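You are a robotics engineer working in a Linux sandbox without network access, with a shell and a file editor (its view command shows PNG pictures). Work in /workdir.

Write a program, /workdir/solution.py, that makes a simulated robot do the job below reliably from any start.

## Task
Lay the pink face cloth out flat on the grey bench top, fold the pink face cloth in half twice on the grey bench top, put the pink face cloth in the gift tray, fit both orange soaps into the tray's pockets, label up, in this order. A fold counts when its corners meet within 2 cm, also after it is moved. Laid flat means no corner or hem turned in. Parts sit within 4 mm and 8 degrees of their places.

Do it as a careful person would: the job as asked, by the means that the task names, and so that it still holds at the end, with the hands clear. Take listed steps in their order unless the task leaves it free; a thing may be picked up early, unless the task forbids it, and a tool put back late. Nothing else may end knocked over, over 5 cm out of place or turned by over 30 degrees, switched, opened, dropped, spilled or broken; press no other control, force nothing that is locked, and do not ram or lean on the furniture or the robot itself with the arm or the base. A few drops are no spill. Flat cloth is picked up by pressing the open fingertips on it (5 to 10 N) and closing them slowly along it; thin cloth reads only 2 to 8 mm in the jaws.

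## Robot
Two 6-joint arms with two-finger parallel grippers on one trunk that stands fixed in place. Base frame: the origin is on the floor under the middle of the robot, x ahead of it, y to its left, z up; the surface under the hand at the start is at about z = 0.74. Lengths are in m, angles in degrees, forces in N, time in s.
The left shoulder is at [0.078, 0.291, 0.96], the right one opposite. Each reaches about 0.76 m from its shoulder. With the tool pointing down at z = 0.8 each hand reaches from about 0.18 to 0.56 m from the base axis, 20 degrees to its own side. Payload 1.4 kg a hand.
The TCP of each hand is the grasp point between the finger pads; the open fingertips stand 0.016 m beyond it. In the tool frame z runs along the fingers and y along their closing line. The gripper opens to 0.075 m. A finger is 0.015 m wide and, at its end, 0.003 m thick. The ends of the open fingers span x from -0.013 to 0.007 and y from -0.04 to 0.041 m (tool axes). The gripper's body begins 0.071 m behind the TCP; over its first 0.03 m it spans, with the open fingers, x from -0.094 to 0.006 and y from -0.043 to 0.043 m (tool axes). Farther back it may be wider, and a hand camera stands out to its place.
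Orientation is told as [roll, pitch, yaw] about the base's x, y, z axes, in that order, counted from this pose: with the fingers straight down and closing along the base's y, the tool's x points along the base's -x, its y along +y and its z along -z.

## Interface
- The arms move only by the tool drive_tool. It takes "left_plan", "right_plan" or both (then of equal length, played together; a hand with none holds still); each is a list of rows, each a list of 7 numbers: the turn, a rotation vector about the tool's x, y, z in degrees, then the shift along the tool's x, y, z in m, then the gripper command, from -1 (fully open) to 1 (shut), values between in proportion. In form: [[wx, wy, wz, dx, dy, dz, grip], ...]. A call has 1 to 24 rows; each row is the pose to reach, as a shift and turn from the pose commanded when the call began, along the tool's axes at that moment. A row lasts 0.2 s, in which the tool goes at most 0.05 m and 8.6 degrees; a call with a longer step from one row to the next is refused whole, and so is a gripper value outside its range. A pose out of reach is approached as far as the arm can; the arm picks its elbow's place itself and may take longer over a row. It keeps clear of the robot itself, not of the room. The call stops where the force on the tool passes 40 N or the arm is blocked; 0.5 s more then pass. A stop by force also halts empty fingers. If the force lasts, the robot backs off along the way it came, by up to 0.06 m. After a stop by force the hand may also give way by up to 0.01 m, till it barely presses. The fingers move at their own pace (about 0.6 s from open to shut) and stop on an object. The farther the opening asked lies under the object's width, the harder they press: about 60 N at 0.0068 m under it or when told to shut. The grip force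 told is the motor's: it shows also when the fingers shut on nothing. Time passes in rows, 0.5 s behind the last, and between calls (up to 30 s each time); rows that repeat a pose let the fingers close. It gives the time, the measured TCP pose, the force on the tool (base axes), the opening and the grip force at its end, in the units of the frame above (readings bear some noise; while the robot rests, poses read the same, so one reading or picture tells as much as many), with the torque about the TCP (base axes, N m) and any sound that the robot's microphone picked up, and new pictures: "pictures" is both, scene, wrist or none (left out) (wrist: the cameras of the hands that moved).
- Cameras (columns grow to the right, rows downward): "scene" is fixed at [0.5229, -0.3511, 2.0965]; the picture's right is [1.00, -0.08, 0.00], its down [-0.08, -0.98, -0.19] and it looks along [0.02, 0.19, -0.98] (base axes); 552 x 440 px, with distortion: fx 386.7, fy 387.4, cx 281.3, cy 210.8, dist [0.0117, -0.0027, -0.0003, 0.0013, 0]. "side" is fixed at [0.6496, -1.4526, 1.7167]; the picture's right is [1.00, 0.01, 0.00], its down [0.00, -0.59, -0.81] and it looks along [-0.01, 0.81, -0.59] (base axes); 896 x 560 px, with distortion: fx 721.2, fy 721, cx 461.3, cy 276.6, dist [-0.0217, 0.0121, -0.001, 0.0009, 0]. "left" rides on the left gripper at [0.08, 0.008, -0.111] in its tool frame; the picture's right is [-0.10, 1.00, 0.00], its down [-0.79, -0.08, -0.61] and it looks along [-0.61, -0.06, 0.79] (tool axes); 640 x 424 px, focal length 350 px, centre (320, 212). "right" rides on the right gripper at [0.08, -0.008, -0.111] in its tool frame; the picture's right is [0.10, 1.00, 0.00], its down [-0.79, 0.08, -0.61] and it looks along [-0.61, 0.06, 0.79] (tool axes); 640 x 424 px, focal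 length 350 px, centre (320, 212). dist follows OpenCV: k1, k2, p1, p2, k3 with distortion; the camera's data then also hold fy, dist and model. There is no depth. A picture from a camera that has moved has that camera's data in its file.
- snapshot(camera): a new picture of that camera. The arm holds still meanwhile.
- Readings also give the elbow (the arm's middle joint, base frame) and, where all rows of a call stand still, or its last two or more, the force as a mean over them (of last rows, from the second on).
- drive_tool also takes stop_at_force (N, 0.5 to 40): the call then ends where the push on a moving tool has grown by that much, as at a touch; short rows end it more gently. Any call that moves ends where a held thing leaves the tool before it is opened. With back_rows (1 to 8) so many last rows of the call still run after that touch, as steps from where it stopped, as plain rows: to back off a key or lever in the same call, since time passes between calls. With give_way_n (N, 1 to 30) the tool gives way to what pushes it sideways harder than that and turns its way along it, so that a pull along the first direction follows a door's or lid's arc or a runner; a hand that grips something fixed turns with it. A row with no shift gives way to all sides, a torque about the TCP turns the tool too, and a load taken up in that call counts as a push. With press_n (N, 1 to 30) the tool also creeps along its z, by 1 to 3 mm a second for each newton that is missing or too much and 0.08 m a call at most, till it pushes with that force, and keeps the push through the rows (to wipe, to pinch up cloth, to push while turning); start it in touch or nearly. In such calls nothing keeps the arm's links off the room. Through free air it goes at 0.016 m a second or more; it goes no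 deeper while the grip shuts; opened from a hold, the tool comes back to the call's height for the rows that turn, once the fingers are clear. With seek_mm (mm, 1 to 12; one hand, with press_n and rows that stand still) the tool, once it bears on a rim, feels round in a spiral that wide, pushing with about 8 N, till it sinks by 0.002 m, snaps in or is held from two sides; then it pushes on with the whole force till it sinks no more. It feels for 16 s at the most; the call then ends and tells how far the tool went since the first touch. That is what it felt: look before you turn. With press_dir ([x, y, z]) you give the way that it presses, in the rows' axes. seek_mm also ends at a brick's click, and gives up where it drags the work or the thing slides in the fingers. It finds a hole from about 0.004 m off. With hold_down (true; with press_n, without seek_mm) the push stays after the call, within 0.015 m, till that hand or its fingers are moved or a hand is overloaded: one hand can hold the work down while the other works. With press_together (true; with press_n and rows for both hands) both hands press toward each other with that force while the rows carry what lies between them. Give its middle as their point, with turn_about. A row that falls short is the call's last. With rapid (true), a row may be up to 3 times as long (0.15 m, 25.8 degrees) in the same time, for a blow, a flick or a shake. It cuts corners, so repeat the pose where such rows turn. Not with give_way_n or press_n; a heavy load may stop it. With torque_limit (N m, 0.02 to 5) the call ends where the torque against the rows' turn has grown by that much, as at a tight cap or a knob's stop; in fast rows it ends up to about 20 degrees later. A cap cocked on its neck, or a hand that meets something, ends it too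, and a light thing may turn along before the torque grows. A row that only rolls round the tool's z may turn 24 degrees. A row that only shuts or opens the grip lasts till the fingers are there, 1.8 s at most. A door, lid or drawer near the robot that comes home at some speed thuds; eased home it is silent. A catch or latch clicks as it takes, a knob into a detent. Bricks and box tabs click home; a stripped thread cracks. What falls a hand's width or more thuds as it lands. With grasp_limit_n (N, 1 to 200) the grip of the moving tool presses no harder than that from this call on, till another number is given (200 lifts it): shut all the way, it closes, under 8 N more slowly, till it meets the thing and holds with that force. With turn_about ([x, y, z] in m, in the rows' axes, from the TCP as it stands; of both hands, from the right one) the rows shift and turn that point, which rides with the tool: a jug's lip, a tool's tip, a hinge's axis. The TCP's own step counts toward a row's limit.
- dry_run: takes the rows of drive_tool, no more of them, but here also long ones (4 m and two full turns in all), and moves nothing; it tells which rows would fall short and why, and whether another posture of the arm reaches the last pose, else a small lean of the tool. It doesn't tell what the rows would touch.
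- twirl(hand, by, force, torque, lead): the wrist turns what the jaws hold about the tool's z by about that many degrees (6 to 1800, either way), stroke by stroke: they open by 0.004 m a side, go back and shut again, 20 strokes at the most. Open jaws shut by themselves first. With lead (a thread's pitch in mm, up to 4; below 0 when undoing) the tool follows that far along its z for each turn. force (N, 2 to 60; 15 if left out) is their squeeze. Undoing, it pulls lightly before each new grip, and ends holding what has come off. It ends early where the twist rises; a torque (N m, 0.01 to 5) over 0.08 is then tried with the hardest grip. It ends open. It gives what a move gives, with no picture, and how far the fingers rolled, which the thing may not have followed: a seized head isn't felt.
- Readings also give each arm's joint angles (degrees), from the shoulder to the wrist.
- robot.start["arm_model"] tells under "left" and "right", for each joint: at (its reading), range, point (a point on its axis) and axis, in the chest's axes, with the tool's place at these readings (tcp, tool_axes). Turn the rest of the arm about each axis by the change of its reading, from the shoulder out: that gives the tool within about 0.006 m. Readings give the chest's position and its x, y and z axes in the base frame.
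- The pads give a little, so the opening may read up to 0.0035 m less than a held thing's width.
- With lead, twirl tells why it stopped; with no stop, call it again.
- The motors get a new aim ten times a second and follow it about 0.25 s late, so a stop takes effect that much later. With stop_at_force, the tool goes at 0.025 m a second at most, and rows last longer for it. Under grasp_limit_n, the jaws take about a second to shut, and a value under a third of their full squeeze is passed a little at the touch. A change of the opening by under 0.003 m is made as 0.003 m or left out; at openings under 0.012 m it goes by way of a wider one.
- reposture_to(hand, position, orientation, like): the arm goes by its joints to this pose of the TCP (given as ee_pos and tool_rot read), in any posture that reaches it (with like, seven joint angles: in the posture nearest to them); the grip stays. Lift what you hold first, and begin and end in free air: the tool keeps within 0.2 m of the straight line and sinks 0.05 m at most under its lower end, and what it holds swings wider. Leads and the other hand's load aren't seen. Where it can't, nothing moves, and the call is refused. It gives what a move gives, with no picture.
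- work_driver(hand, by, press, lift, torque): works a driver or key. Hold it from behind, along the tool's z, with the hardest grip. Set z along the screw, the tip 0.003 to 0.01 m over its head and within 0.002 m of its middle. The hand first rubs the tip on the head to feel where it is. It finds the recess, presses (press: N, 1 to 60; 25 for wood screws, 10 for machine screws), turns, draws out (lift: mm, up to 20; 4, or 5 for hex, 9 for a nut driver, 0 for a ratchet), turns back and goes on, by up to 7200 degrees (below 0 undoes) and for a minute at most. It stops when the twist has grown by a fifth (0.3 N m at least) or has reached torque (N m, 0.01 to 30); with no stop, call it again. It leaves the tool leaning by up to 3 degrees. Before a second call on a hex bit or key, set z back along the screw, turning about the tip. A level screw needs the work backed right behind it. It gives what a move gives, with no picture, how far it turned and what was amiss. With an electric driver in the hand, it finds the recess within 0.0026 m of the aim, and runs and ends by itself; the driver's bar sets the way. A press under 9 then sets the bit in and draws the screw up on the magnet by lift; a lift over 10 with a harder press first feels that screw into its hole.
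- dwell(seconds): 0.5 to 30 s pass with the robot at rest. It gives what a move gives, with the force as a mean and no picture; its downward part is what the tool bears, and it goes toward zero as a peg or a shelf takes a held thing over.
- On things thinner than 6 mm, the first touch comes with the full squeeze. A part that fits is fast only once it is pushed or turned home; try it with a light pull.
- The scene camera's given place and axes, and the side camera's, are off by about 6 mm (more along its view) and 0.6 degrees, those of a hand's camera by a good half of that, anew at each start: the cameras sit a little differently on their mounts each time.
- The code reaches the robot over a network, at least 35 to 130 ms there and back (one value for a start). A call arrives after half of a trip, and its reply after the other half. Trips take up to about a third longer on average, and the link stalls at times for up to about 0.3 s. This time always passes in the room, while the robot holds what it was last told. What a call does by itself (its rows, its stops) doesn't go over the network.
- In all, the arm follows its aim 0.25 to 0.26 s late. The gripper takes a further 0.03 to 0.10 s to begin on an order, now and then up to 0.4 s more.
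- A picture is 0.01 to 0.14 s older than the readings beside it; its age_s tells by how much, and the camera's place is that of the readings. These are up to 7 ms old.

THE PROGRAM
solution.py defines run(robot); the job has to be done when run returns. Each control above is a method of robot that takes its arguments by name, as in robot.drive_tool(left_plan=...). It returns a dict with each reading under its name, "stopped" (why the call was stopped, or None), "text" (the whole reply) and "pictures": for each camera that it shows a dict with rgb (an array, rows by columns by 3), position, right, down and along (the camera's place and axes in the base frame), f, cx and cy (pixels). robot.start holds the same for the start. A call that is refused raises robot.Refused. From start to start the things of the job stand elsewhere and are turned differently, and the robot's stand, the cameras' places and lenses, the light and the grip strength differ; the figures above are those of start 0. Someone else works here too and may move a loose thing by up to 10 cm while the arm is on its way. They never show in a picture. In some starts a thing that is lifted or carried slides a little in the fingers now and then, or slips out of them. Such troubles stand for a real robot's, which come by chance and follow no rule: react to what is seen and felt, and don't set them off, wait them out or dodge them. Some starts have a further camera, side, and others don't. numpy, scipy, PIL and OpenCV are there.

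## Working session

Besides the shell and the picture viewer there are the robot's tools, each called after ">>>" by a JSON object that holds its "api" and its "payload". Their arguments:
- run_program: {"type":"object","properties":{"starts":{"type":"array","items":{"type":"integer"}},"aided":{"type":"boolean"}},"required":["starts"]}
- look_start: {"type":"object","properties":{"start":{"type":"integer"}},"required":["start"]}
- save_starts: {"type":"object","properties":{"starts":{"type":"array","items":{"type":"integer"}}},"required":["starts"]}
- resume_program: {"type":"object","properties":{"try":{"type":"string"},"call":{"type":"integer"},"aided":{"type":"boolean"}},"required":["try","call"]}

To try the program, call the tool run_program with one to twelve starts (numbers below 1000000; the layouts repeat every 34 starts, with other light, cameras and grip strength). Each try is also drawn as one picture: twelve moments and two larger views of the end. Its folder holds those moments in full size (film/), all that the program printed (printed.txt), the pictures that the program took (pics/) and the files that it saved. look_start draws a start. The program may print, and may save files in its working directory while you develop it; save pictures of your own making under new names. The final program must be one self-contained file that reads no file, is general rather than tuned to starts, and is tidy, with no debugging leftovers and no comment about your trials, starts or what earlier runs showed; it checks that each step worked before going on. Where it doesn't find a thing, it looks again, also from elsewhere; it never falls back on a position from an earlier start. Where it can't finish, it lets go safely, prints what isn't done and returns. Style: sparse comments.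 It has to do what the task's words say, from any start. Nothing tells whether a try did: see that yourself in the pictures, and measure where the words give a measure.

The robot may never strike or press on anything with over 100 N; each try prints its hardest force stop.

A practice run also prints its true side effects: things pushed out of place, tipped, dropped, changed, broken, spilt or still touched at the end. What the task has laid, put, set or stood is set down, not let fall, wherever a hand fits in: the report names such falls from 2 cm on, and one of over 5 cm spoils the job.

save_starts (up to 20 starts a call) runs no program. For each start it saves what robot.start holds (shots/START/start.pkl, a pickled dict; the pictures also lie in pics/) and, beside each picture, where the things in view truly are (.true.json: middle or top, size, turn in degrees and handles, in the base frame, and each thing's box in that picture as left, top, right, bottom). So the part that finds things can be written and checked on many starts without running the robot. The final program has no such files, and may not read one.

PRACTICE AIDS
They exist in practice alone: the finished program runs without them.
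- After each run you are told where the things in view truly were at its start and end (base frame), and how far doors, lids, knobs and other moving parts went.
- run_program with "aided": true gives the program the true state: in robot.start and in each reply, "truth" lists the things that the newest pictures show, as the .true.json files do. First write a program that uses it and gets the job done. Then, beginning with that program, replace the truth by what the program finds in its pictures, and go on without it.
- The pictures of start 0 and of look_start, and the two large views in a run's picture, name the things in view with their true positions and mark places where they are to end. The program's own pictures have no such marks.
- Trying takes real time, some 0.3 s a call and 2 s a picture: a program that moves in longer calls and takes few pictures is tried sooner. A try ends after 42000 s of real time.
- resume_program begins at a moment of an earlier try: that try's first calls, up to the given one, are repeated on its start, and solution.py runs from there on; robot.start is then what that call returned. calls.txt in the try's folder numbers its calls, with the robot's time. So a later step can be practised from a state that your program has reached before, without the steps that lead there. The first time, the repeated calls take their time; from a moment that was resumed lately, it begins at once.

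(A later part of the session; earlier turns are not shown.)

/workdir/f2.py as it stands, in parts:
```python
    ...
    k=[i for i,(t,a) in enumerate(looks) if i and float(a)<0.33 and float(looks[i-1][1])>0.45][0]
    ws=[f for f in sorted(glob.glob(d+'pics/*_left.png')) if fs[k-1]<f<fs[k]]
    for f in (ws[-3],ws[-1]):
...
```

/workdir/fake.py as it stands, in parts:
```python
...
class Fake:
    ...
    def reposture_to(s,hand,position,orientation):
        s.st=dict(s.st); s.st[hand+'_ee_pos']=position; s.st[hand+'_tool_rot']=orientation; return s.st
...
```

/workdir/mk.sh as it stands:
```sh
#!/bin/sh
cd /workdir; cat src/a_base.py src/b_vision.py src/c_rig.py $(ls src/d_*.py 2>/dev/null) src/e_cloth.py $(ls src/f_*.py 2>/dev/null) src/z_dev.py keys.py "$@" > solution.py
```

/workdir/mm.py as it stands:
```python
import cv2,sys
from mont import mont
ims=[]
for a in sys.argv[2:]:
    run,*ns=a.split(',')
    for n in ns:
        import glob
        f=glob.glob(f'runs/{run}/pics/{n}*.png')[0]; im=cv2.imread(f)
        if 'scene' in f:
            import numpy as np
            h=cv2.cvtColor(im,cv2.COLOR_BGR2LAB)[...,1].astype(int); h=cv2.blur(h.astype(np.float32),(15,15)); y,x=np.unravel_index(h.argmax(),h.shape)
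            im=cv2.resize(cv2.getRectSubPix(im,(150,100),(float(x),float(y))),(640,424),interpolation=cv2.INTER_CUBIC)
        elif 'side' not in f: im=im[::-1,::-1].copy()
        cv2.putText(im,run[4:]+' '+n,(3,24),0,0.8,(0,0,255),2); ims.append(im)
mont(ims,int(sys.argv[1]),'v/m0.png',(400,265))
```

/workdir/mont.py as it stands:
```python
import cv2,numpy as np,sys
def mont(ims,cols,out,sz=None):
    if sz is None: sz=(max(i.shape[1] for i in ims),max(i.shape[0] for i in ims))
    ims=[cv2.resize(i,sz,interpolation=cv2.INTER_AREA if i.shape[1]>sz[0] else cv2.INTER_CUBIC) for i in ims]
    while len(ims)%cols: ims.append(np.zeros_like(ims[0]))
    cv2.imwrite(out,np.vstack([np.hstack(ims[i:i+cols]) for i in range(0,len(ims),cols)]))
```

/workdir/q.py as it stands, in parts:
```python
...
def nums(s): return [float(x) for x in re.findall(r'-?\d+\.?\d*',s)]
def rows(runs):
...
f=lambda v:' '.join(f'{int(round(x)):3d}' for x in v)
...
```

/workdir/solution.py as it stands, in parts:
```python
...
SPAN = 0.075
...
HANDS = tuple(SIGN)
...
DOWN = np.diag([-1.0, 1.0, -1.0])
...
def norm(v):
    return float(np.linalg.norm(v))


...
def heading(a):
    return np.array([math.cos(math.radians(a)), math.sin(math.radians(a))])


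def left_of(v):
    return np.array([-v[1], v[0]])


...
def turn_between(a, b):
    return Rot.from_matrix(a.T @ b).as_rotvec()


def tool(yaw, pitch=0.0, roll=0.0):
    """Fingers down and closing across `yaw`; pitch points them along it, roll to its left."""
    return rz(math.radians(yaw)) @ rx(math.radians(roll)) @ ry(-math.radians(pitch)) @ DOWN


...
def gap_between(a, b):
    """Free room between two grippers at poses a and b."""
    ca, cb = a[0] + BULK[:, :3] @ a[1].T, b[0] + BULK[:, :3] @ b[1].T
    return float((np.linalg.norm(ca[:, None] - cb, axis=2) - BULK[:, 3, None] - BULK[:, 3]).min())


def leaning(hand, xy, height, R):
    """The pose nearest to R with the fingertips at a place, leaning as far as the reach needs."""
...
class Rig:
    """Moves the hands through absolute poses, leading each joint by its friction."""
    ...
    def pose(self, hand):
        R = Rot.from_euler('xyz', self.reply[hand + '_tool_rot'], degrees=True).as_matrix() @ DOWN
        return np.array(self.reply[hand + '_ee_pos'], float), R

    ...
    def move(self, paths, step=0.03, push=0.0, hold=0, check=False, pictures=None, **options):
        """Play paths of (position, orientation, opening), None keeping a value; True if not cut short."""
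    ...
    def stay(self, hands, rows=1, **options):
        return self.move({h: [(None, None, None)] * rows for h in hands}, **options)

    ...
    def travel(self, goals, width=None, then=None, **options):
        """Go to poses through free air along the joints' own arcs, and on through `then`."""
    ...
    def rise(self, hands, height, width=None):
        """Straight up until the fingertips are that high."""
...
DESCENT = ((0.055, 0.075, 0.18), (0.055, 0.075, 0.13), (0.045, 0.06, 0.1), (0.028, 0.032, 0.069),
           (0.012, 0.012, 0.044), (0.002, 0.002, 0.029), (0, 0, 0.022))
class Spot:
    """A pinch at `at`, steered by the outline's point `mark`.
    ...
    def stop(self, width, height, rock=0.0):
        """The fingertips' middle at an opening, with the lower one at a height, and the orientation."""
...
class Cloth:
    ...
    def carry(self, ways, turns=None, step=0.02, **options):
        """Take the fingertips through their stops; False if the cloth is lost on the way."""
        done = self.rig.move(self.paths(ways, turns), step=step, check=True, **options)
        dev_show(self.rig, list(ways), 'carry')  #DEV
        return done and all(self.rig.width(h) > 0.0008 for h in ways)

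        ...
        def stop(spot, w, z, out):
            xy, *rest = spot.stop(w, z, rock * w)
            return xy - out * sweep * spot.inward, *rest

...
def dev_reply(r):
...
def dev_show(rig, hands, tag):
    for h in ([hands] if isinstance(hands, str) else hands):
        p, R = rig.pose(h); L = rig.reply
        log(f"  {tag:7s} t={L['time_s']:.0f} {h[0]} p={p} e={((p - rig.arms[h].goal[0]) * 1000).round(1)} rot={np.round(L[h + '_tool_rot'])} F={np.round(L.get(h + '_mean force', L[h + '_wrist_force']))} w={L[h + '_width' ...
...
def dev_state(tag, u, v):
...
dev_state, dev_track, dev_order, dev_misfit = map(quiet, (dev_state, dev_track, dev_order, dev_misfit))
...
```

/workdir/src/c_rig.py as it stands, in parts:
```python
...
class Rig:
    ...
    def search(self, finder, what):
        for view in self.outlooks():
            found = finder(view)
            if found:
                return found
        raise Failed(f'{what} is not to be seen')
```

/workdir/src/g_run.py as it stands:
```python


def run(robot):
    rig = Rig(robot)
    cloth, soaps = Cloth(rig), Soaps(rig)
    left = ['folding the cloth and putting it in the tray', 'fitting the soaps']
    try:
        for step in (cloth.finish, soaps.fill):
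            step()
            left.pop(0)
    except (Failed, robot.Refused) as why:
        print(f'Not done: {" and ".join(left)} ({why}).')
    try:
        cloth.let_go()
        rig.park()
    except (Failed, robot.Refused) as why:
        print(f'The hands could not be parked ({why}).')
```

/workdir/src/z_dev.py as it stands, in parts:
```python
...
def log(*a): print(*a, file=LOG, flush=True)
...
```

View /workdir/v/m0.png

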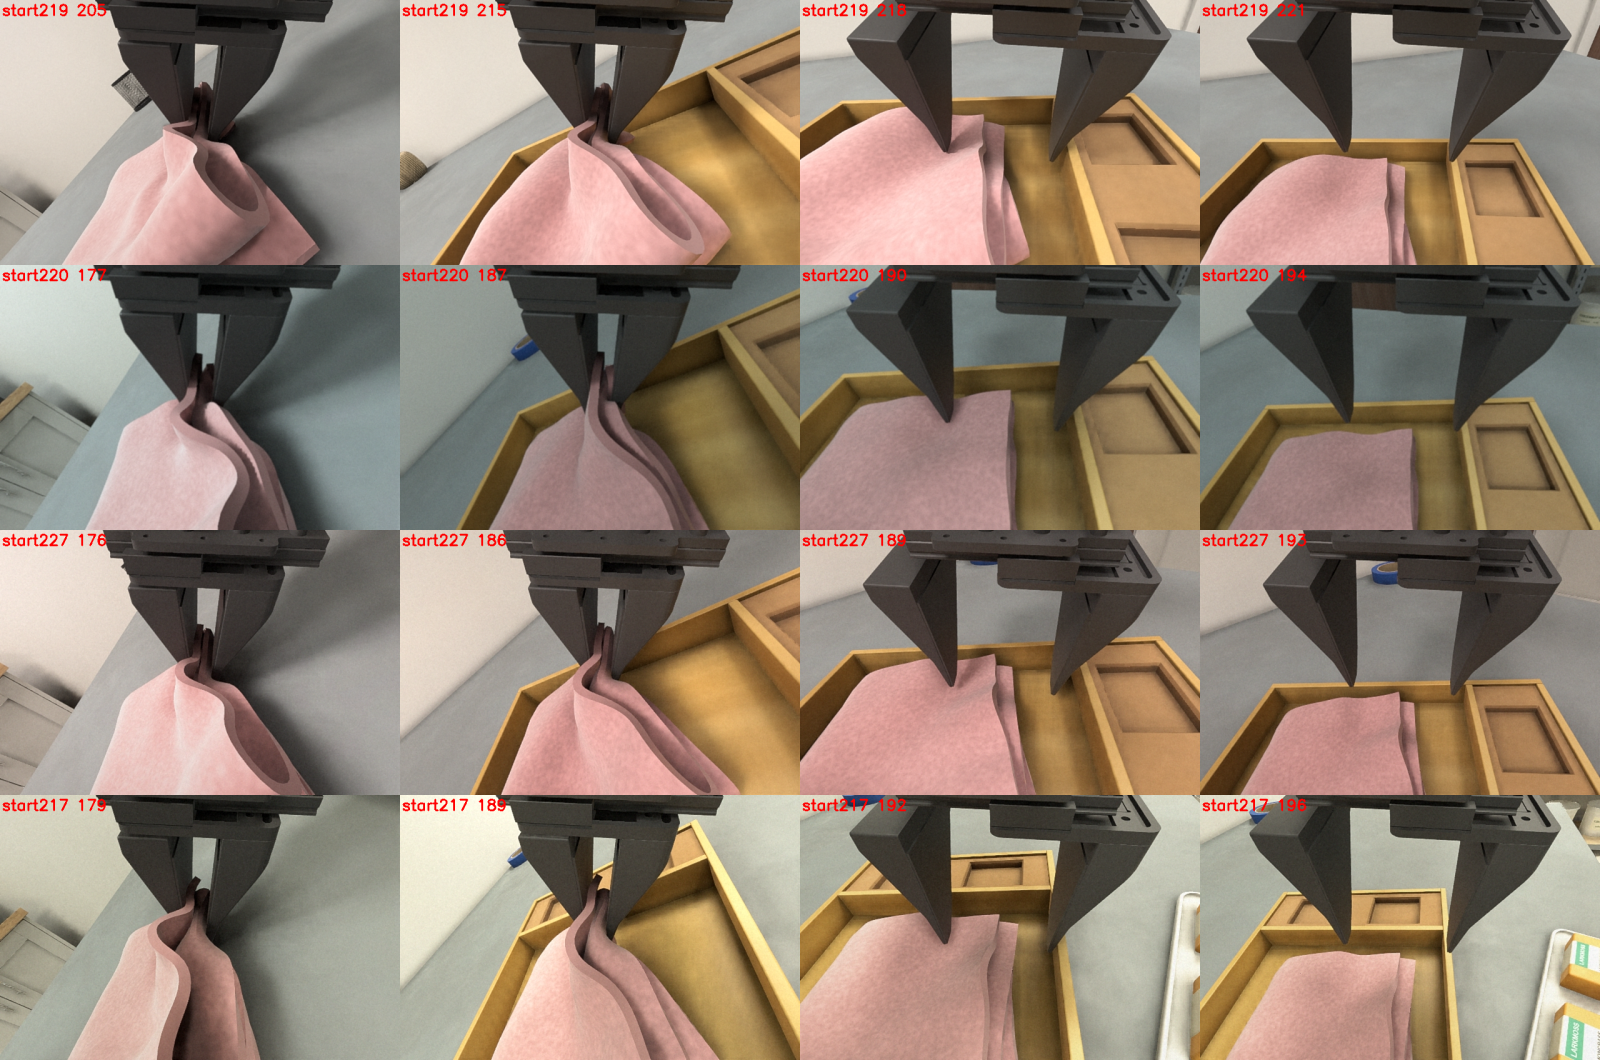

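```bash
cd /workdir && cat > r29.py <<'E'
import re,glob,sys,numpy as np
from q import rows,nums,f
for c in rows(sys.argv[1:]):
    if 'stow' not in c or 'down' not in c: continue
    L=open('runs/'+c['name'].replace('_','_start')+'/log.txt').read(); S=L[L.rindex('\nSTOW'):]
    A={t:np.array(nums(re.search(r'ST %s .*A (\[.*?\])'%t,L[L.rindex('ST '+t):])[1])) for t in('fold2','held','down','stow')}
    pl=re.search(r'plans (.*)',S)[1]; best=min(eval(pl))
    car=[nums(l.split('e=')[1])[:3] for l in S.split('\n') if l.startswith('  carry')]
    d=c['stow']-c['fold2']
    print(c['name'],'dx',f(d[::2]),'|f2x',f(c['fold2'][::2]),'y',f(c['fold2'][1::2]),'|Aheld',f(A['held']-A['fold2']),'z',f(c['heldz']),'|downz',f(c['downz']),'Aopen',f(A['stow']-A['down']),'|g',f(c['g']),'lev',f(c['lev']),'ez',round(c['ez']),'p',best[1],best[2],'w',round(c['w'],1))
E
python3 r29.py 056 057 058 | sort -k4,4n
```

```text
057_342 dx -21 -30 -30 |f2x  -9 -12  -1 y  -3   6  19 |Aheld -16  -6 z   3  14  26  37 |downz  31  44  58  68 Aopen   8 -12 |g  -2  -2   9 lev   4   9   0 ez 3 p 18 270 w 10.4
056_206 dx -22 -26 -25 |f2x -10 -35 -16 y   8   7  -4 |Aheld  31  -3 z   8  20  14  35 |downz   8  43  36  59 Aopen   3   1 |g   1  -1  10 lev   2   9   0 ez 5 p 14 270 w 8.6
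058_219 dx  -9 -15 -15 |f2x -15 -13   2 y   2   4  10 |Aheld  28  -8 z   3  18  30  42 |downz  17  40  53  66 Aopen   6 -19 |g  -3   0  10 lev   6  10   1 ez 7 p 20 180 w 10.9
058_220 dx  -1 -11 -16 |f2x -18 -14  -7 y   5   4   7 |Aheld  23   3 z   3  15  39  46 |downz  22  40  67  72 Aopen -11  -9 |g   1   2  10 lev   5   9   0 ez 5 p 12 180 w 10.3
057_346 dx  -4  -9  -7 |f2x -11  -9   5 y   1   0  -1 |Aheld  40 -14 z   6  13  28  43 |downz  26  39  53  69 Aopen -24  -7 |g  -1   1  11 lev   7  10   1 ez 9 p 14 180 w 11.2
056_214 dx  -6  -8  -7 |f2x  -9  -8   3 y   0  -3  -2 |Aheld  30 -11 z   3  16  27  40 |downz  19  36  47  59 Aopen -16 -16 |g  -3   4  12 lev   2  10   1 ez 9 p 6 180 w 11.3
056_108 dx  -3  -7   1 |f2x  -9  -8   4 y   8  17   8 |Aheld  59 -16 z   3  16  40  35 |downz  29  43  71  63 Aopen -25  -3 |g  -3   2  12 lev   5  11   2 ez 12 p 8 270 w 10.1
056_129 dx  -5  -6  -7 |f2x  -6  -6  10 y   1   3   5 |Aheld  46  -5 z   9  16  26  39 |downz  31  39  49  61 Aopen -36  -3 |g  -1  -1  10 lev   3   9   0 ez 7 p 10 180 w 10.2
056_122 dx  -6  -5  -4 |f2x  -2  -6  10 y  -1   5   6 |Aheld  26  -1 z   3  15  24  35 |downz  29  42  52  63 Aopen -29  -8 |g   0   0  10 lev   3   9   0 ez 4 p 10 180 w 10.9
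056_205 dx  -5  -5   1 |f2x  -2  -2  12 y  -2   1  -7 |Aheld 117 -25 z   4  15  27  35 |downz  30  41  55  62 Aopen -29  -7 |g  -4  -1  14 lev   6  13   3 ez 10 p 10 180 w 11.8
057_341 dx  -2  -5  -3 |f2x  -8  -7   4 y  -3   1   3 |Aheld   4 -18 z   6  13  25  43 |downz  32  39  52  70 Aopen -33  -2 |g   0   0  13 lev   7  12   3 ez 12 p 16 180 w 11.0
058_223 dx   1  -5  -6 |f2x  -7 -10   4 y  -6  -2  20 |Aheld  26 -18 z   4  14  27  40 |downz  28  39  54  66 Aopen -25  -1 |g  -2   2  11 lev   3  10   1 ez 7 p 12 0 w 10.7
056_140 dx   0  -4  -3 |f2x -10  -8   5 y  -1   1  10 |Aheld  23 -17 z   4  16  26  38 |downz  21  35  44  58 Aopen -16  -9 |g  -4   0  12 lev   1  11   2 ez 8 p 10 180 w 11.3
058_224 dx   2  -4  -6 |f2x -15 -13  -3 y  -1   6  13 |Aheld  -2  -2 z   3  15  23  41 |downz  28  43  51  70 Aopen -10 -11 |g  -1   0  10 lev   4   9   0 ez 3 p 12 180 w 10.9
058_225 dx   0  -4  -7 |f2x  -8 -10   7 y  -6  -5   9 |Aheld  32 -22 z   6  13  24  39 |downz  28  36  48  64 Aopen -32  -2 |g   1   0  13 lev   0  11   2 ez 6 p 6 180 w 10.7
056_131 dx   0  -3  -1 |f2x -11 -11   0 y  11  24  14 |Aheld  46   5 z   4  15  23  41 |downz  36  47  55  74 Aopen -25   0 |g   0   0  10 lev   5   9   0 ez 6 p 12 0 w 10.1
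056_137 dx  -4  -3  -5 |f2x -10 -13   7 y   4  10  11 |Aheld  42 -14 z   3  21  27  40 |downz  25  44  52  65 Aopen -14 -12 |g  -3  -1  13 lev   6  12   2 ez 11 p 10 180 w 11.1
057_344 dx  -1  -3   1 |f2x  -4  -2  12 y  -5  -1   0 |Aheld  24  -5 z   5  12  28  45 |downz  20  28  47  63 Aopen -47  -4 |g   3   0  11 lev   2  10   1 ez 8 p 18 180 w 12.7
057_351 dx   4  -3  -4 |f2x -14 -10  -4 y  -2  -5   3 |Aheld   2  -2 z   6  11  36  45 |downz  30  36  65  72 Aopen -27  -3 |g  -1   2   9 lev   4   9   0 ez 2 p 16 180 w 11.7
058_221 dx   3  -2   2 |f2x -10  -9   3 y  -5  -2   2 |Aheld  34 -14 z   3  15  27  37 |downz  20  35  49  60 Aopen -16  -8 |g  -5   3  12 lev   7  11   2 ez 10 p 12 180 w 10.8
058_226 dx  -1  -2  -4 |f2x -18 -13 -13 y  10   0  15 |Aheld   8  -5 z  17  17  38  43 |downz  38  39  62  67 Aopen -18  -1 |g  -3   1  10 lev   2   9   0 ez 6 p 12 270 w 8.9
057_348 dx   7  -1   3 |f2x -11 -10   1 y   5  14   7 |Aheld  34   1 z   3  18  26  41 |downz  35  53  61  77 Aopen -37  -1 |g  -1   0   9 lev   4   8  -1 ez 2 p 8 270 w 10.5
057_360 dx   0  -1   1 |f2x -11 -12   2 y  -2   3  11 |Aheld  -3  -6 z   3  17  25  37 |downz  25  40  48  60 Aopen -25   0 |g  -3   2   9 lev   4   8  -1 ez 5 p 14 180 w 10.5
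058_218 dx  -2  -1   6 |f2x -23 -20  -7 y   6  11  22 |Aheld  -3   4 z   8  15  25  35 |downz  36  45  56  65 Aopen -10  -2 |g  -5   2   8 lev   3   8  -1 ez 2 p 22 270 w 9.2
057_367 dx   1   0   6 |f2x -12  -9   2 y   4   4   5 |Aheld  34  -3 z   9  19  29  40 |downz  39  50  60  71 Aopen -42   3 |g   2   0  11 lev   4   9   0 ez 6 p 6 180 w 9.6
058_227 dx   2   0   1 |f2x  -8  -8   4 y   0   1   1 |Aheld  32 -16 z   3  14  24  39 |downz  29  43  53  68 Aopen -26  -3 |g  -4   3  10 lev  11  10   0 ez 6 p 18 180 w 10.9
057_369 dx   5   1   5 |f2x -12 -12   1 y   4  11   8 |Aheld  25  -4 z   7  17  24  41 |downz  34  46  54  71 Aopen -37   2 |g   0   1   9 lev   5   8  -1 ez 6 p 12 0 w 10.4
057_350 dx  -1   2 -10 |f2x -10 -13   7 y  -1   3   6 |Aheld  23 -21 z   6  14  24  42 |downz  25  37  49  67 Aopen -26 -10 |g  -3  -3  12 lev   3  11   2 ez 8 p 14 180 w 11.2
058_216 dx   2   2   3 |f2x -13 -12   1 y  -6  -1   9 |Aheld  27 -23 z   6  14  41  38 |downz  24  34  65  59 Aopen -27  -4 |g  -3   0  12 lev   5  11   1 ez 11 p 8 180 w 10.8
057_110 dx   2   3   7 |f2x -14 -11  -1 y   4   8   9 |Aheld   2   3 z   3  18  29  39 |downz  32  50  62  71 Aopen -30  -6 |g  -4   2   9 lev   5   8  -1 ez 4 p 18 270 w 10.4
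056_113 dx   6   4   3 |f2x -16 -12  -8 y  10  10  13 |Aheld -19   0 z   3  12  39  42 |downz  30  39  68  71 Aopen -24   2 |g  -4   1   9 lev   3   8  -1 ez 1 p 14 180 w 10.4
056_110 dx  11   5   7 |f2x -15 -10   0 y   9   0  -4 |Aheld  15  -5 z   4  14  39  37 |downz  31  42  71  67 Aopen -33   5 |g  -4   3   8 lev   4   8  -1 ez 1 p 14 270 w 10.5
058_217 dx   6   5   9 |f2x -13 -14  -5 y  -1   0  10 |Aheld  19   3 z   6   9  19  42 |downz  35  38  49  74 Aopen -42  -8 |g   2   1  11 lev   2   9   0 ez 5 p 6 90 w 10.9
057_131 dx  12   6   5 |f2x -18 -15  -7 y  10  16  18 |Aheld -47  -3 z   3  15  38  39 |downz  35  47  72  72 Aopen -29   1 |g  -2  -3   9 lev   6   9   0 ez 4 p 16 0 w 9.9
056_138 dx   1   7  -2 |f2x -12 -21  -8 y   6   3  10 |Aheld  22  -7 z   8  12  25  47 |downz  36  41  56  80 Aopen -33  -3 |g   1   3  11 lev   3  10   1 ez 4 p 14 270 w 10.7
```

```bash
cd /workdir && sed -n '205,228p' runs/058_start219/calls.txt | cut -c1-220; ls runs/058_start219 runs/058_start219/film; cat src/x35.py src/x37.py; cat runs/058_start219/pics/215_right.json | head -c 900
```

```text
205 276.0 s drive_tool
206 278.1 s drive_tool
207 279.0 s drive_tool
208 282.1 s drive_tool
209 283.8 s drive_tool
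210 284.2 s dry_run
211 288.2 s drive_tool
212 291.1 s drive_tool
213 292.1 s drive_tool
214 293.2 s drive_tool
215 294.0 s drive_tool
216 295.8 s drive_tool
217 296.9 s drive_tool
218 297.7 s drive_tool
219 302.5 s drive_tool
220 304.1 s drive_tool
221 305.1 s drive_tool
222 306.1 s drive_tool
223 307.2 s drive_tool
224 308.2 s drive_tool
225 309.1 s drive_tool
226 310.6 s drive_tool
227 311.6 s drive_tool
228 312.4 s drive_tool
runs/058_start219:
calls.txt
film
film.png
log.txt
pics
printed.txt
shots.json
solution.py

runs/058_start219/film:
00_0s.png
01_25s.png
02_52s.png
03_70s.png
04_100s.png
05_120s.png
06_144s.png
07_178s.png
08_212s.png
09_261s.png
10_311s.png
11_369s.png
def cycle(self, outline, V):
    log('STOW'); log('VARIANT', V)
    rig, hand, bite = self.rig, 'right', V.get('bite', 0.046)
    quad, u, v = self.frame_of(outline, self.spine)
    if V.get('side', 'open') == 'open':
        w, s, mark = u, 1, quad[1] + 0.02 * v
        at = quad[1] + V.get('inset', 0.027) * unit(quad[0] - quad[1]) + bite * w
        home = self.place(0.12, -0.1)
    else:
        w, s, mark = -v, -1, quad[0] + 0.03 * u
        at = quad[0] + V['inset'] * unit(quad[3] - quad[0]) + bite * w
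        home = self.place(0.06, -0.145 + V['inset'])
    yaw = bearing(w) - 90 * s
    turns = self.steady(hand, (at - 0.025 * w, yaw, 8 * s), (at, yaw, 40 * s), (home + 0.06 * w, yaw, 40 * s), (home, yaw, 35 * s), (home - 0.025 * w, yaw, 10 * s), least=-4)
    if not turns: return self.slide(quad, self.place(0.11, -0.08))
    R = tool(yaw, pitch_of(turns[0])); log('  plans', [(0, round(pitch_of(R)), 0)])
    spot = Spot(at, mark, R, w, V.get('step', 0.012))
    VAR['bias'] = V.get('bias', -0.003)
    if not self.pinch(quad, {hand: spot}, min(bite + 0.018, 0.074), 4, True, V.get('push', 8.0)): return
    rig.stay([hand], pictures='wrist'); dev_state('held', u, v)
    if rig.width(hand) < 0.005:
        log('NOTE thin', rig.width(hand)); return self.unroll({hand: spot}, 0.013, bite + 0.012)
    end = Spot(home, None, R, w, 0.008, spot.trim)
    def down(*stops, **options):
        return self.carry({hand: [(end.at + x * w, self.floor[hand] + z, None, end.stop(0, 0, 0.004 * (z > 0.03))[3]) for x, z in stops]}, **options)
    self.carry({hand: [(spot.at + x * w, z) for x, z in ((0.005, 0.045), (0.025, 0.095), (0.03, 0.15))]}, {hand: spot.stop(0, 0)[3]})
    d = V.get('drag', 0.06) / 0.06
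    down((0.06 * d, 0.15), step=0.025, hold=1)
    down((0.055 * d, 0.105), (0.035 * d, 0.069), (0.013 * d, 0.044), step=0.012)
    down((0.002, 0.029), (0, 0.022), step=0.01, hold=1, pictures='wrist'); dev_state('down', u, v)
    self.unroll({hand: end}, V.get('level', 0.013), min(bite + 0.012, 0.074))
    rig.stay([hand], pictures='wrist')
    self.spine = u
def cycles(self, outline, variants):
    for i, V in enumerate(variants):
        if not 0.2 < outline.area / CLOTH ** 2 < 0.34: break
        outline = self.attempt(cycle, self, outline, V)
        dev_state('stow', self.spine, left_of(self.spine)); log('BED along 0 0 across 0 0 area', round(outline.area / CLOTH ** 2, 3))
    return outline
def resumed(robot):
    dev_reply(robot.start); VAR['cap'] = 1e9
    rig = Rig(robot); dev_resync(rig); job = Cloth(rig)
    o = job.look(); q, u, v = job.frame_of(o); job.spine = v
    oc = np.array(TRUTH['pink face cloth']['own_corners']); A, B, C, D = np.argsort(oc[:, 2]); VAR['pairs'] = dict(left=(C, D), right=(B, A)); VAR['order'] = [C, B, A, D]
    dev_state('fold2', v, -u)
    return job, o
def run(robot):
    try:
        job, o = resumed(robot)
        job.put_in(o)
    except Exception: log('  | EXC',traceback.format_exc()[-600:])
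    log('END',NOW[0])
{"position": [0.3618, -0.1476, 0.8498], "right": [0.2087, 0.8377, 0.5046], "down": [0.3576, -0.5456, 0.758], "along": [0.9103, 0.0223, -0.4133], "f": 349.6, "cx": 320.0, "cy": 212.0, "age_s": 0.02}
```

```bash
cd /workdir && for s in 219 220; do grep -n snapshot runs/058_start$s/calls.txt | tail -6 | tr '\n' ';'; echo; sed -n '/^STOW/,/^ST stow/p' runs/058_start$s/log.txt | grep "carry\|level\|gauge" | cut -c1-130; done; grep -n snapshot runs/057_start342/calls.txt | tail -3; cat fake.py | head -50
```

```text
59:59 101.9 s snapshot;107:107 158.8 s snapshot;158:158 211.5 s snapshot;183:183 247.5 s snapshot;198:198 264.8 s snapshot;235:235 325.1 s snapshot;
  level right -2.5 3.1
  gauge r in=-9.1 side=-0.1 level=9.4
  gauge r in=-3.4 side=-0.3 level=9.8
  carry   t=244 r p=[0.423 0.184 0.927] e=[-0.3 -3.6 -7.7] rot=[ 41. -15. -13.] F=[-0. -2. -5.] w=0.0102 ff=52.0
  carry   t=247 r p=[ 0.433 -0.069  0.945] e=[-1.4  1.5  2. ] rot=[ 42. -16. -33.] F=[6. 4. 1.] w=0.01 ff=51.8
  carry   t=252 r p=[ 0.47  -0.132  0.803] e=[-7.8  0.9 -3.9] rot=[ 41. -15. -33.] F=[-7.  0.  2.] w=0.01 ff=51.6
  carry   t=253 r p=[ 0.486 -0.143  0.789] e=[0.4 3.2 2.7] rot=[ 34. -17. -31.] F=[-7. -2.  2.] w=0.01 ff=51.3
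  carry   t=257 r p=[ 0.471 -0.174  0.781] e=[-4.5 -2.1 -3.5] rot=[  8. -19. -24.] F=[-6. -2. -0.] w=0.0661 ff=0.3
  carry   t=259 r p=[ 0.473 -0.174  0.83 ] e=[-2.9 -2.5 -1.5] rot=[  8. -20. -24.] F=[-2. -2. -4.] w=0.0661 ff=0.0
41:41 76.1 s snapshot;87:87 129.9 s snapshot;136:136 182.4 s snapshot;157:157 215.6 s snapshot;172:172 231.8 s snapshot;206:206 286.8 s snapshot;
  level right -1.7 2.4
  gauge r in=0.6 side=2.1 level=10.2
  carry   t=210 r p=[0.439 0.112 0.929] e=[ 3.3  0.6 -5.7] rot=[40. -9. -0.] F=[ 0. -1. -4.] w=0.0097 ff=49.4
  carry   t=215 r p=[ 0.543 -0.406  0.94 ] e=[-2.  -1.3 -3.8] rot=[ 40. -10. -76.] F=[-8.  3. -1.] w=0.0088 ff=43.2
  carry   t=220 r p=[ 0.526 -0.475  0.807] e=[-1.   3.4 -0.8] rot=[ 40. -10. -76.] F=[-6.  4.  2.] w=0.0088 ff=43.2
  carry   t=221 r p=[ 0.526 -0.492  0.789] e=[4.8 0.6 2.3] rot=[ 32. -11. -75.] F=[-8.  5.  3.] w=0.0088 ff=43.0
  carry   t=225 r p=[ 0.496 -0.503  0.785] e=[-0.1 -0.6  0.4] rot=[  7. -12. -71.] F=[-11.   4.   1.] w=0.0664 ff=0.1
  carry   t=227 r p=[ 0.497 -0.503  0.83 ] e=[ 0.4 -0.6 -1.7] rot=[  7. -12. -71.] F=[-2. -0. -4.] w=0.0664 ff=0.1
141:141 191.7 s snapshot
161:161 219.6 s snapshot
175:175 235.3 s snapshot
# dry check: kinematic robot with a painted flat cloth
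import pickle,json,sys,numpy as np,cv2
G={}; exec(open('solution.py').read(),G); globals().update({k:v for k,v in G.items() if not k.startswith('__')})
import os
SEQ=eval(os.environ.get('SEQ','[0,1,2,3,4]'))
class Fake:
    class Refused(Exception): pass
    def __init__(s,n):
        s.start=pickle.load(open(f'shots/{n}/start.pkl','rb')); s.start['truth']=json.load(open(f'shots/{n}/pics/000_scene.true.json'))['things']; s.st=dict(s.start); s.looks=0
        s.polys=[None,[(.54,.28),(.30,.27),(.29,.02),(.46,.04),(.53,.15)],[(.575,.283),(.31,.283),(.31,.018),(.575,.018)],[(.47,.283),(.335,.283),(.335,.018),(.47,.018)],[(.47,.15),(.335,.15),(.335,.018),(.47,.018)],[(.415,.128),(.28,.128),(.28,-.008),(.415,-.008)]]
        v=View(s.start['pictures']['scene']); v.balance(); o=find_cloth(v); s.polys[0]=o.points; t=find_tray(v); G['find_tray']=lambda view,*a:t; s.polys.append(points_of(t,BED+np.array([[1,1,0],[-1,1,0],[-1,-1,0],[1,-1,0]])*0.068)[:,:2])
    def paint(s,cam):
        cam=dict(cam); im=np.full(cam['rgb'].shape,150,np.uint8); P=np.array(s.polys[SEQ[min(max(s.looks-1,0),len(SEQ)-1)]]); P=np.vstack([np.linspace(a,b,30) for a,b in zip(P,np.roll(P,-1,0))])
        cv2.fillPoly(im,[np.clip(View(cam).pixels(np.c_[P,np.full(len(P),0.743)]),-5000,5000).astype(np.int32)],(220,160,162)); cam['rgb']=im; return cam
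    def drive_tool(s,**k):
        s.st=dict(s.st); s.st['text']=''; s.st['pictures']={}
        for h in('left','right'):
            if h+'_plan' in k:
                rows=np.array(k[h+'_plan']); assert len(rows)<=24
                assert np.linalg.norm(np.diff(np.vstack([np.zeros(3),rows[:,3:6]]),axis=0),axis=1).max()<=(0.15 if k.get("rapid") else 0.05)
                R=Rot.from_euler('xyz',s.st[h+'_tool_rot'],degrees=True).as_matrix()@DOWN; r=rows[-1]
                p=np.array(s.st[h+'_ee_pos'])+R@r[3:6]; R=R@Rot.from_rotvec(r[:3],degrees=True).as_matrix()
                s.st[h+'_ee_pos']=list(p); s.st[h+'_tool_rot']=list(Rot.from_matrix(R@DOWN).as_euler('xyz',degrees=True))
                s.st[h+'_width']=max(float(os.environ.get("W",0.008)),(1-r[6])/2*SPAN); s.st[h+'_finger_force']=50*(r[6]>0.9)
                if k.get('pictures'):
                    g=SIGN[h]; A=np.array([[-0.10*g,1,0],[-.79,-.08*g,-.61],[-.61,-.06*g,.79]])@R.T
                    s.st['pictures'][h]=s.paint(dict(s.start['pictures'][h],position=p+R@[0.08,0.008*g,-0.111],right=A[0],down=A[1],along=A[2]))
        s.st['time_s']+=0.2*len(rows)+0.6
        return s.st
    def reposture_to(s,hand,position,orientation):
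        s.st=dict(s.st); s.st[hand+'_ee_pos']=position; s.st[hand+'_tool_rot']=orientation; return s.st
    def dry_run(s,**k):
        assert all(len(v)<=24 for v in k.values()); return dict(text='every row is in reach')
    def snapshot(s,camera):
        s.looks+=camera=='scene'; return dict(truth=s.start['truth'],text='',pictures={camera:s.paint(s.start['pictures'][camera])})
for n in map(int,sys.argv[1:]):
    f=Fake(n); G['run'](f); print(n,f.st['time_s'])
```

```bash
cd /workdir && cat > src/x39.py <<'E'
def hanging(robot, floor):
    dev_reply(robot.start); VAR['cap'] = 1e9
    rig = Rig(robot); job = Cloth(rig)
    for h in HANDS:
        p, R = rig.pose(h)
        rig.reply = robot.reposture_to(hand=h, position=p.tolist(), orientation=Rot.from_matrix(R @ DOWN).as_euler('xyz', degrees=True).tolist())
        rig.arms[h].sent = rig.arms[h].goal = (p, R)
    rig.arms['right'].width = 0.0012
    job.floor['right'] = floor
    VAR['pairs'] = dict(left=(ORD[2], ORD[3]), right=(ORD[1], ORD[0]))
    return rig, job
def run(robot):
    try:
        rig, job = hanging(robot, 0.0069)
        hand = 'right'; w = heading(180)
        end = Spot(np.array([0.46, 0.03]), None, tool(90, 20), w, 0.008, 0.012)
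        def shot(tag):
            rig.stay(HANDS, pictures='wrist'); dev_state(tag, w, left_of(w)); dev_show(rig, hand, tag)
        def down(*stops, **options):
            return job.carry({hand: [(end.at + x * w + y * left_of(w), job.floor[hand] + z, None, end.stop(0, 0, 0.004 * (z > 0.03))[3]) for x, y, z in stops]}, **options)
        down(DESCENT[0], step=0.025, hold=1)
        rig.travel({'left': leaning('left', (0.46, 0.2), 0.1, tool(-90, 35))}, SPAN)
        down(*DESCENT[1:-2], step=0.012)
        rig.move({'left': [(*leaning('left', (0.465, 0.1), 0.045, tool(-90, 35)), None)]}); shot('d1')
        down(*DESCENT[-2:], step=0.01, hold=1); shot('down')
        for wd in np.linspace(0.014, 0.066, 7):
            xy, z, _, R = end.stop(wd, job.floor[hand] + 0.013)
            job.carry({hand: [(xy, z, wd, R)]}); shot('open')
        rig.rise([hand], 0.06); shot('up')
    except Exception: log('  | EXC',traceback.format_exc()[-600:])
    log('END',NOW[0])
ORD=[3,2,1,0]
E
./mk.sh src/g_run.py src/x39.py; python3 - <<'E'
exec(open('/workdir/solution.py').read())
for h,xy,z,R in (('left',(0.46,0.2),0.1,tool(-90,35)),('left',(0.465,0.1),0.045,tool(-90,35)),('right',(0.46,0.03),0.02,tool(90,20,35)),('right',(0.46,0.03),0.02,tool(90,20,8))):
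    p,Q=leaning(h,xy,z,R); print(np.degrees(norm(turn_between(R,Q))))
print(gap_between(leaning('left',(0.465,0.1),0.045,tool(-90,35)),leaning('right',(0.47,0.03),0.02,tool(90,20,20))))
E
```

```text
0.0
0.0
26.000000000000004
0.0
0.000533282247550601
```

>>> {"api": "resume_program", "payload": {"try": "058_start219", "call": 183, "aided": true}}

```text
start 219: the program ran to its end; ended at 284 s after 36 calls; force stops 0; side effects: gs cloth is still touched; picture: runs/059_start219/film.png
truly, at the start (base frame, m): pink face cloth middle [0.576, 0.357, 0.756], its own corners [[0.576, 0.387, 0.742], [0.455, 0.393, 0.747], [0.476, 0.28, 0.743], [0.635, 0.267, 0.743]], 45% lying open; grey bench top top [0.545, -0.08, 0.74], turned -90.0 degrees; gift tray top [0.455, -0.114, 0.745], turned -107.0 degrees; wooden gift tray middle [0.446, -0.144, 0.756], turned -107.0 degrees; lemongrass guest soap middle [0.247, -0.171, 0.754], turned -91.0 degrees; lemongrass guest soap middle [0.246, -0.249, 0.754], turned -91.0 degrees; white soap tray middle [0.247, -0.21, 0.744], turned -91.0 degrees
truly, at the end (base frame, m): pink face cloth middle [0.443, 0.002, 0.771], its own corners [[0.5, 0.036, 0.77], [0.516, 0.032, 0.761], [0.51, 0.047, 0.746], [0.511, 0.033, 0.743]], 20% lying open; grey bench top top [0.545, -0.08, 0.74], turned -90.0 degrees; gift tray top [0.454, -0.116, 0.745], turned -107.0 degrees; wooden gift tray middle [0.445, -0.145, 0.756], turned -107.0 degrees; lemongrass guest soap middle [0.247, -0.171, 0.754], turned -91.0 degrees; lemongrass guest soap middle [0.246, -0.249, 0.754], turned -91.0 degrees; white soap tray middle [0.247, -0.21, 0.744], turned -91.0 degrees
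```

```bash
cd /workdir; cut -c1-140 runs/059_start219/log.txt | grep -v carry; L=$(ls runs/059_start219/pics | grep left.png | sed 's/_left.png/_l/' | tr '\n' ',' | sed 's/,$//'); python3 mm.py 4 059_start219,$L
```

```text
ST d1 B[8, -5] C[13, 0] D[15, 15] max=21 z [52, 68, 86, 93] A [-474, -29] top 93 t=264
  d1      t=264 r p=[0.451 0.001 0.806] e=[-2.5 -8.   3.6] rot=[ 24. -34.  83.] F=[6. 0. 5.] w=0.0099 ff=50.4
ST down B[9, -6] C[14, -1] D[18, 14] max=23 z [33, 50, 67, 75] A [-484, -54] top 76 t=267
  down    t=267 r p=[0.46  0.026 0.789] e=[-4.2  4.4  7.4] rot=[ 19. -33.  84.] F=[-14.  -7.   3.] w=0.0099 ff=50.4
ST open B[12, -7] C[15, -1] D[24, 13] max=27 z [28, 41, 58, 65] A [-492, -56] top 78 t=269
  open    t=269 r p=[0.468 0.025 0.781] e=[-2.3  4.   4.7] rot=[ 16. -34.  86.] F=[ 7.  4. -0.] w=0.0134 ff=8.6
ST open B[11, -5] C[15, -1] D[32, 11] max=34 z [24, 40, 52, 59] A [-499, -57] top 79 t=272
  open    t=272 r p=[0.47  0.027 0.779] e=[-3.3  4.5  0.8] rot=[ 13. -30.  86.] F=[ 6.  3. -1.] w=0.0226 ff=0.9
ST open B[16, -10] C[25, -6] D[43, 2] max=43 z [6, 38, 56, 53] A [-509, -53] top 81 t=273
  open    t=273 r p=[0.474 0.027 0.779] e=[-3.1  3.8  0.4] rot=[ 10. -27.  87.] F=[13.  8. -0.] w=0.0316 ff=0.3
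ST open B[8, -12] C[10, -5] D[28, -1] max=28 z [6, 30, 45, 47] A [-509, -50] top 82 t=276
  open    t=276 r p=[0.477 0.025 0.778] e=[-3.9  2.1 -0.4] rot=[  8. -26.  87.] F=[ 4.  1. -1.] w=0.0398 ff=0.2
ST open B[2, -13] C[4, -4] D[15, -1] max=18 z [3, 7, 42, 38] A [-513, -45] top 82 t=278
  open    t=278 r p=[0.483 0.024 0.78 ] e=[-2.2  0.1  0.9] rot=[  7. -24.  87.] F=[-14.  -9.  -0.] w=0.0486 ff=0.0
ST open B[2, -14] C[-4, 0] D[13, -1] max=17 z [3, 8, 20, 29] A [-512, -45] top 83 t=280
  open    t=280 r p=[0.487 0.025 0.779] e=[-2.8  1.5 -0.3] rot=[  6. -24.  88.] F=[14.  8. -0.] w=0.0576 ff=0.3
ST open B[2, -14] C[-4, 0] D[13, -2] max=17 z [3, 8, 19, 27] A [-511, -44] top 83 t=282
  open    t=282 r p=[0.489 0.025 0.779] e=[-4.3  1.8 -0.3] rot=[  5. -24.  88.] F=[14.  7. -0.] w=0.0656 ff=0.1
ST up B[1, -14] C[-5, 1] D[11, -3] max=16 z [3, 6, 21, 30] A [-511, -33] top 73 t=284
  up      t=284 r p=[0.487 0.018 0.792] e=[ -6.3  -5.8 -22.1] rot=[  4. -23.  88.] F=[15.  8. -5.] w=0.0656 ff=0.1
END 284.3
```

View /workdir/v/m0.png

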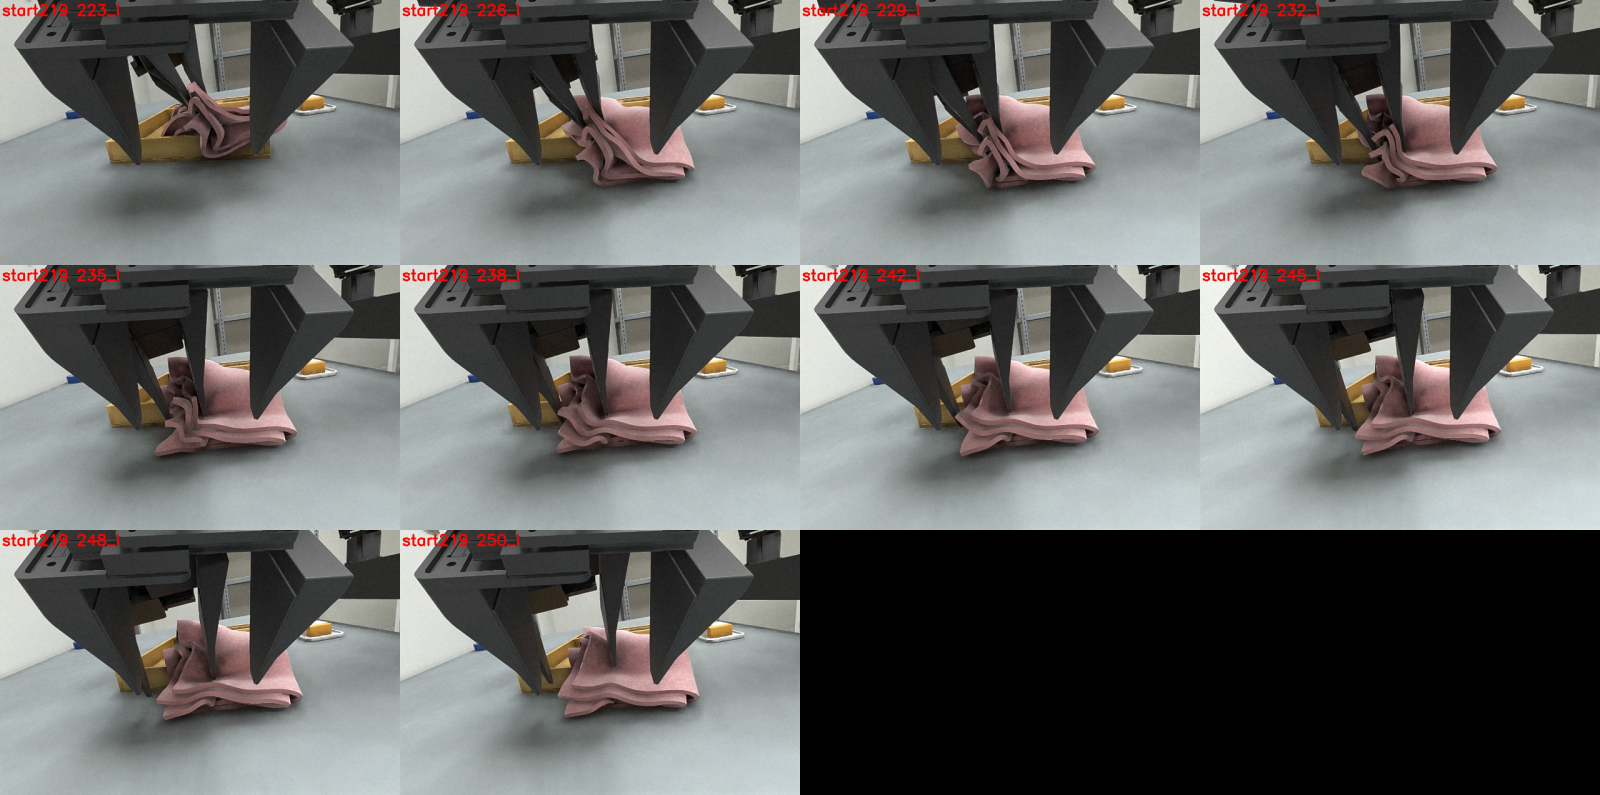

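```bash
cd /workdir && python3 - <<'E'
import cv2,numpy as np
ims=[]
for n in (223,226,229,232,235,238):
    im=cv2.imread(f'runs/059_start219/pics/{n}_left.png')[::-1,::-1][110:320,220:430]
    ims.append(cv2.resize(im,(480,480),interpolation=cv2.INTER_CUBIC))
cv2.imwrite('v/m0.png',np.vstack([np.hstack(ims[:3]),np.hstack(ims[3:])]))
E
```

```text
(no output)
```

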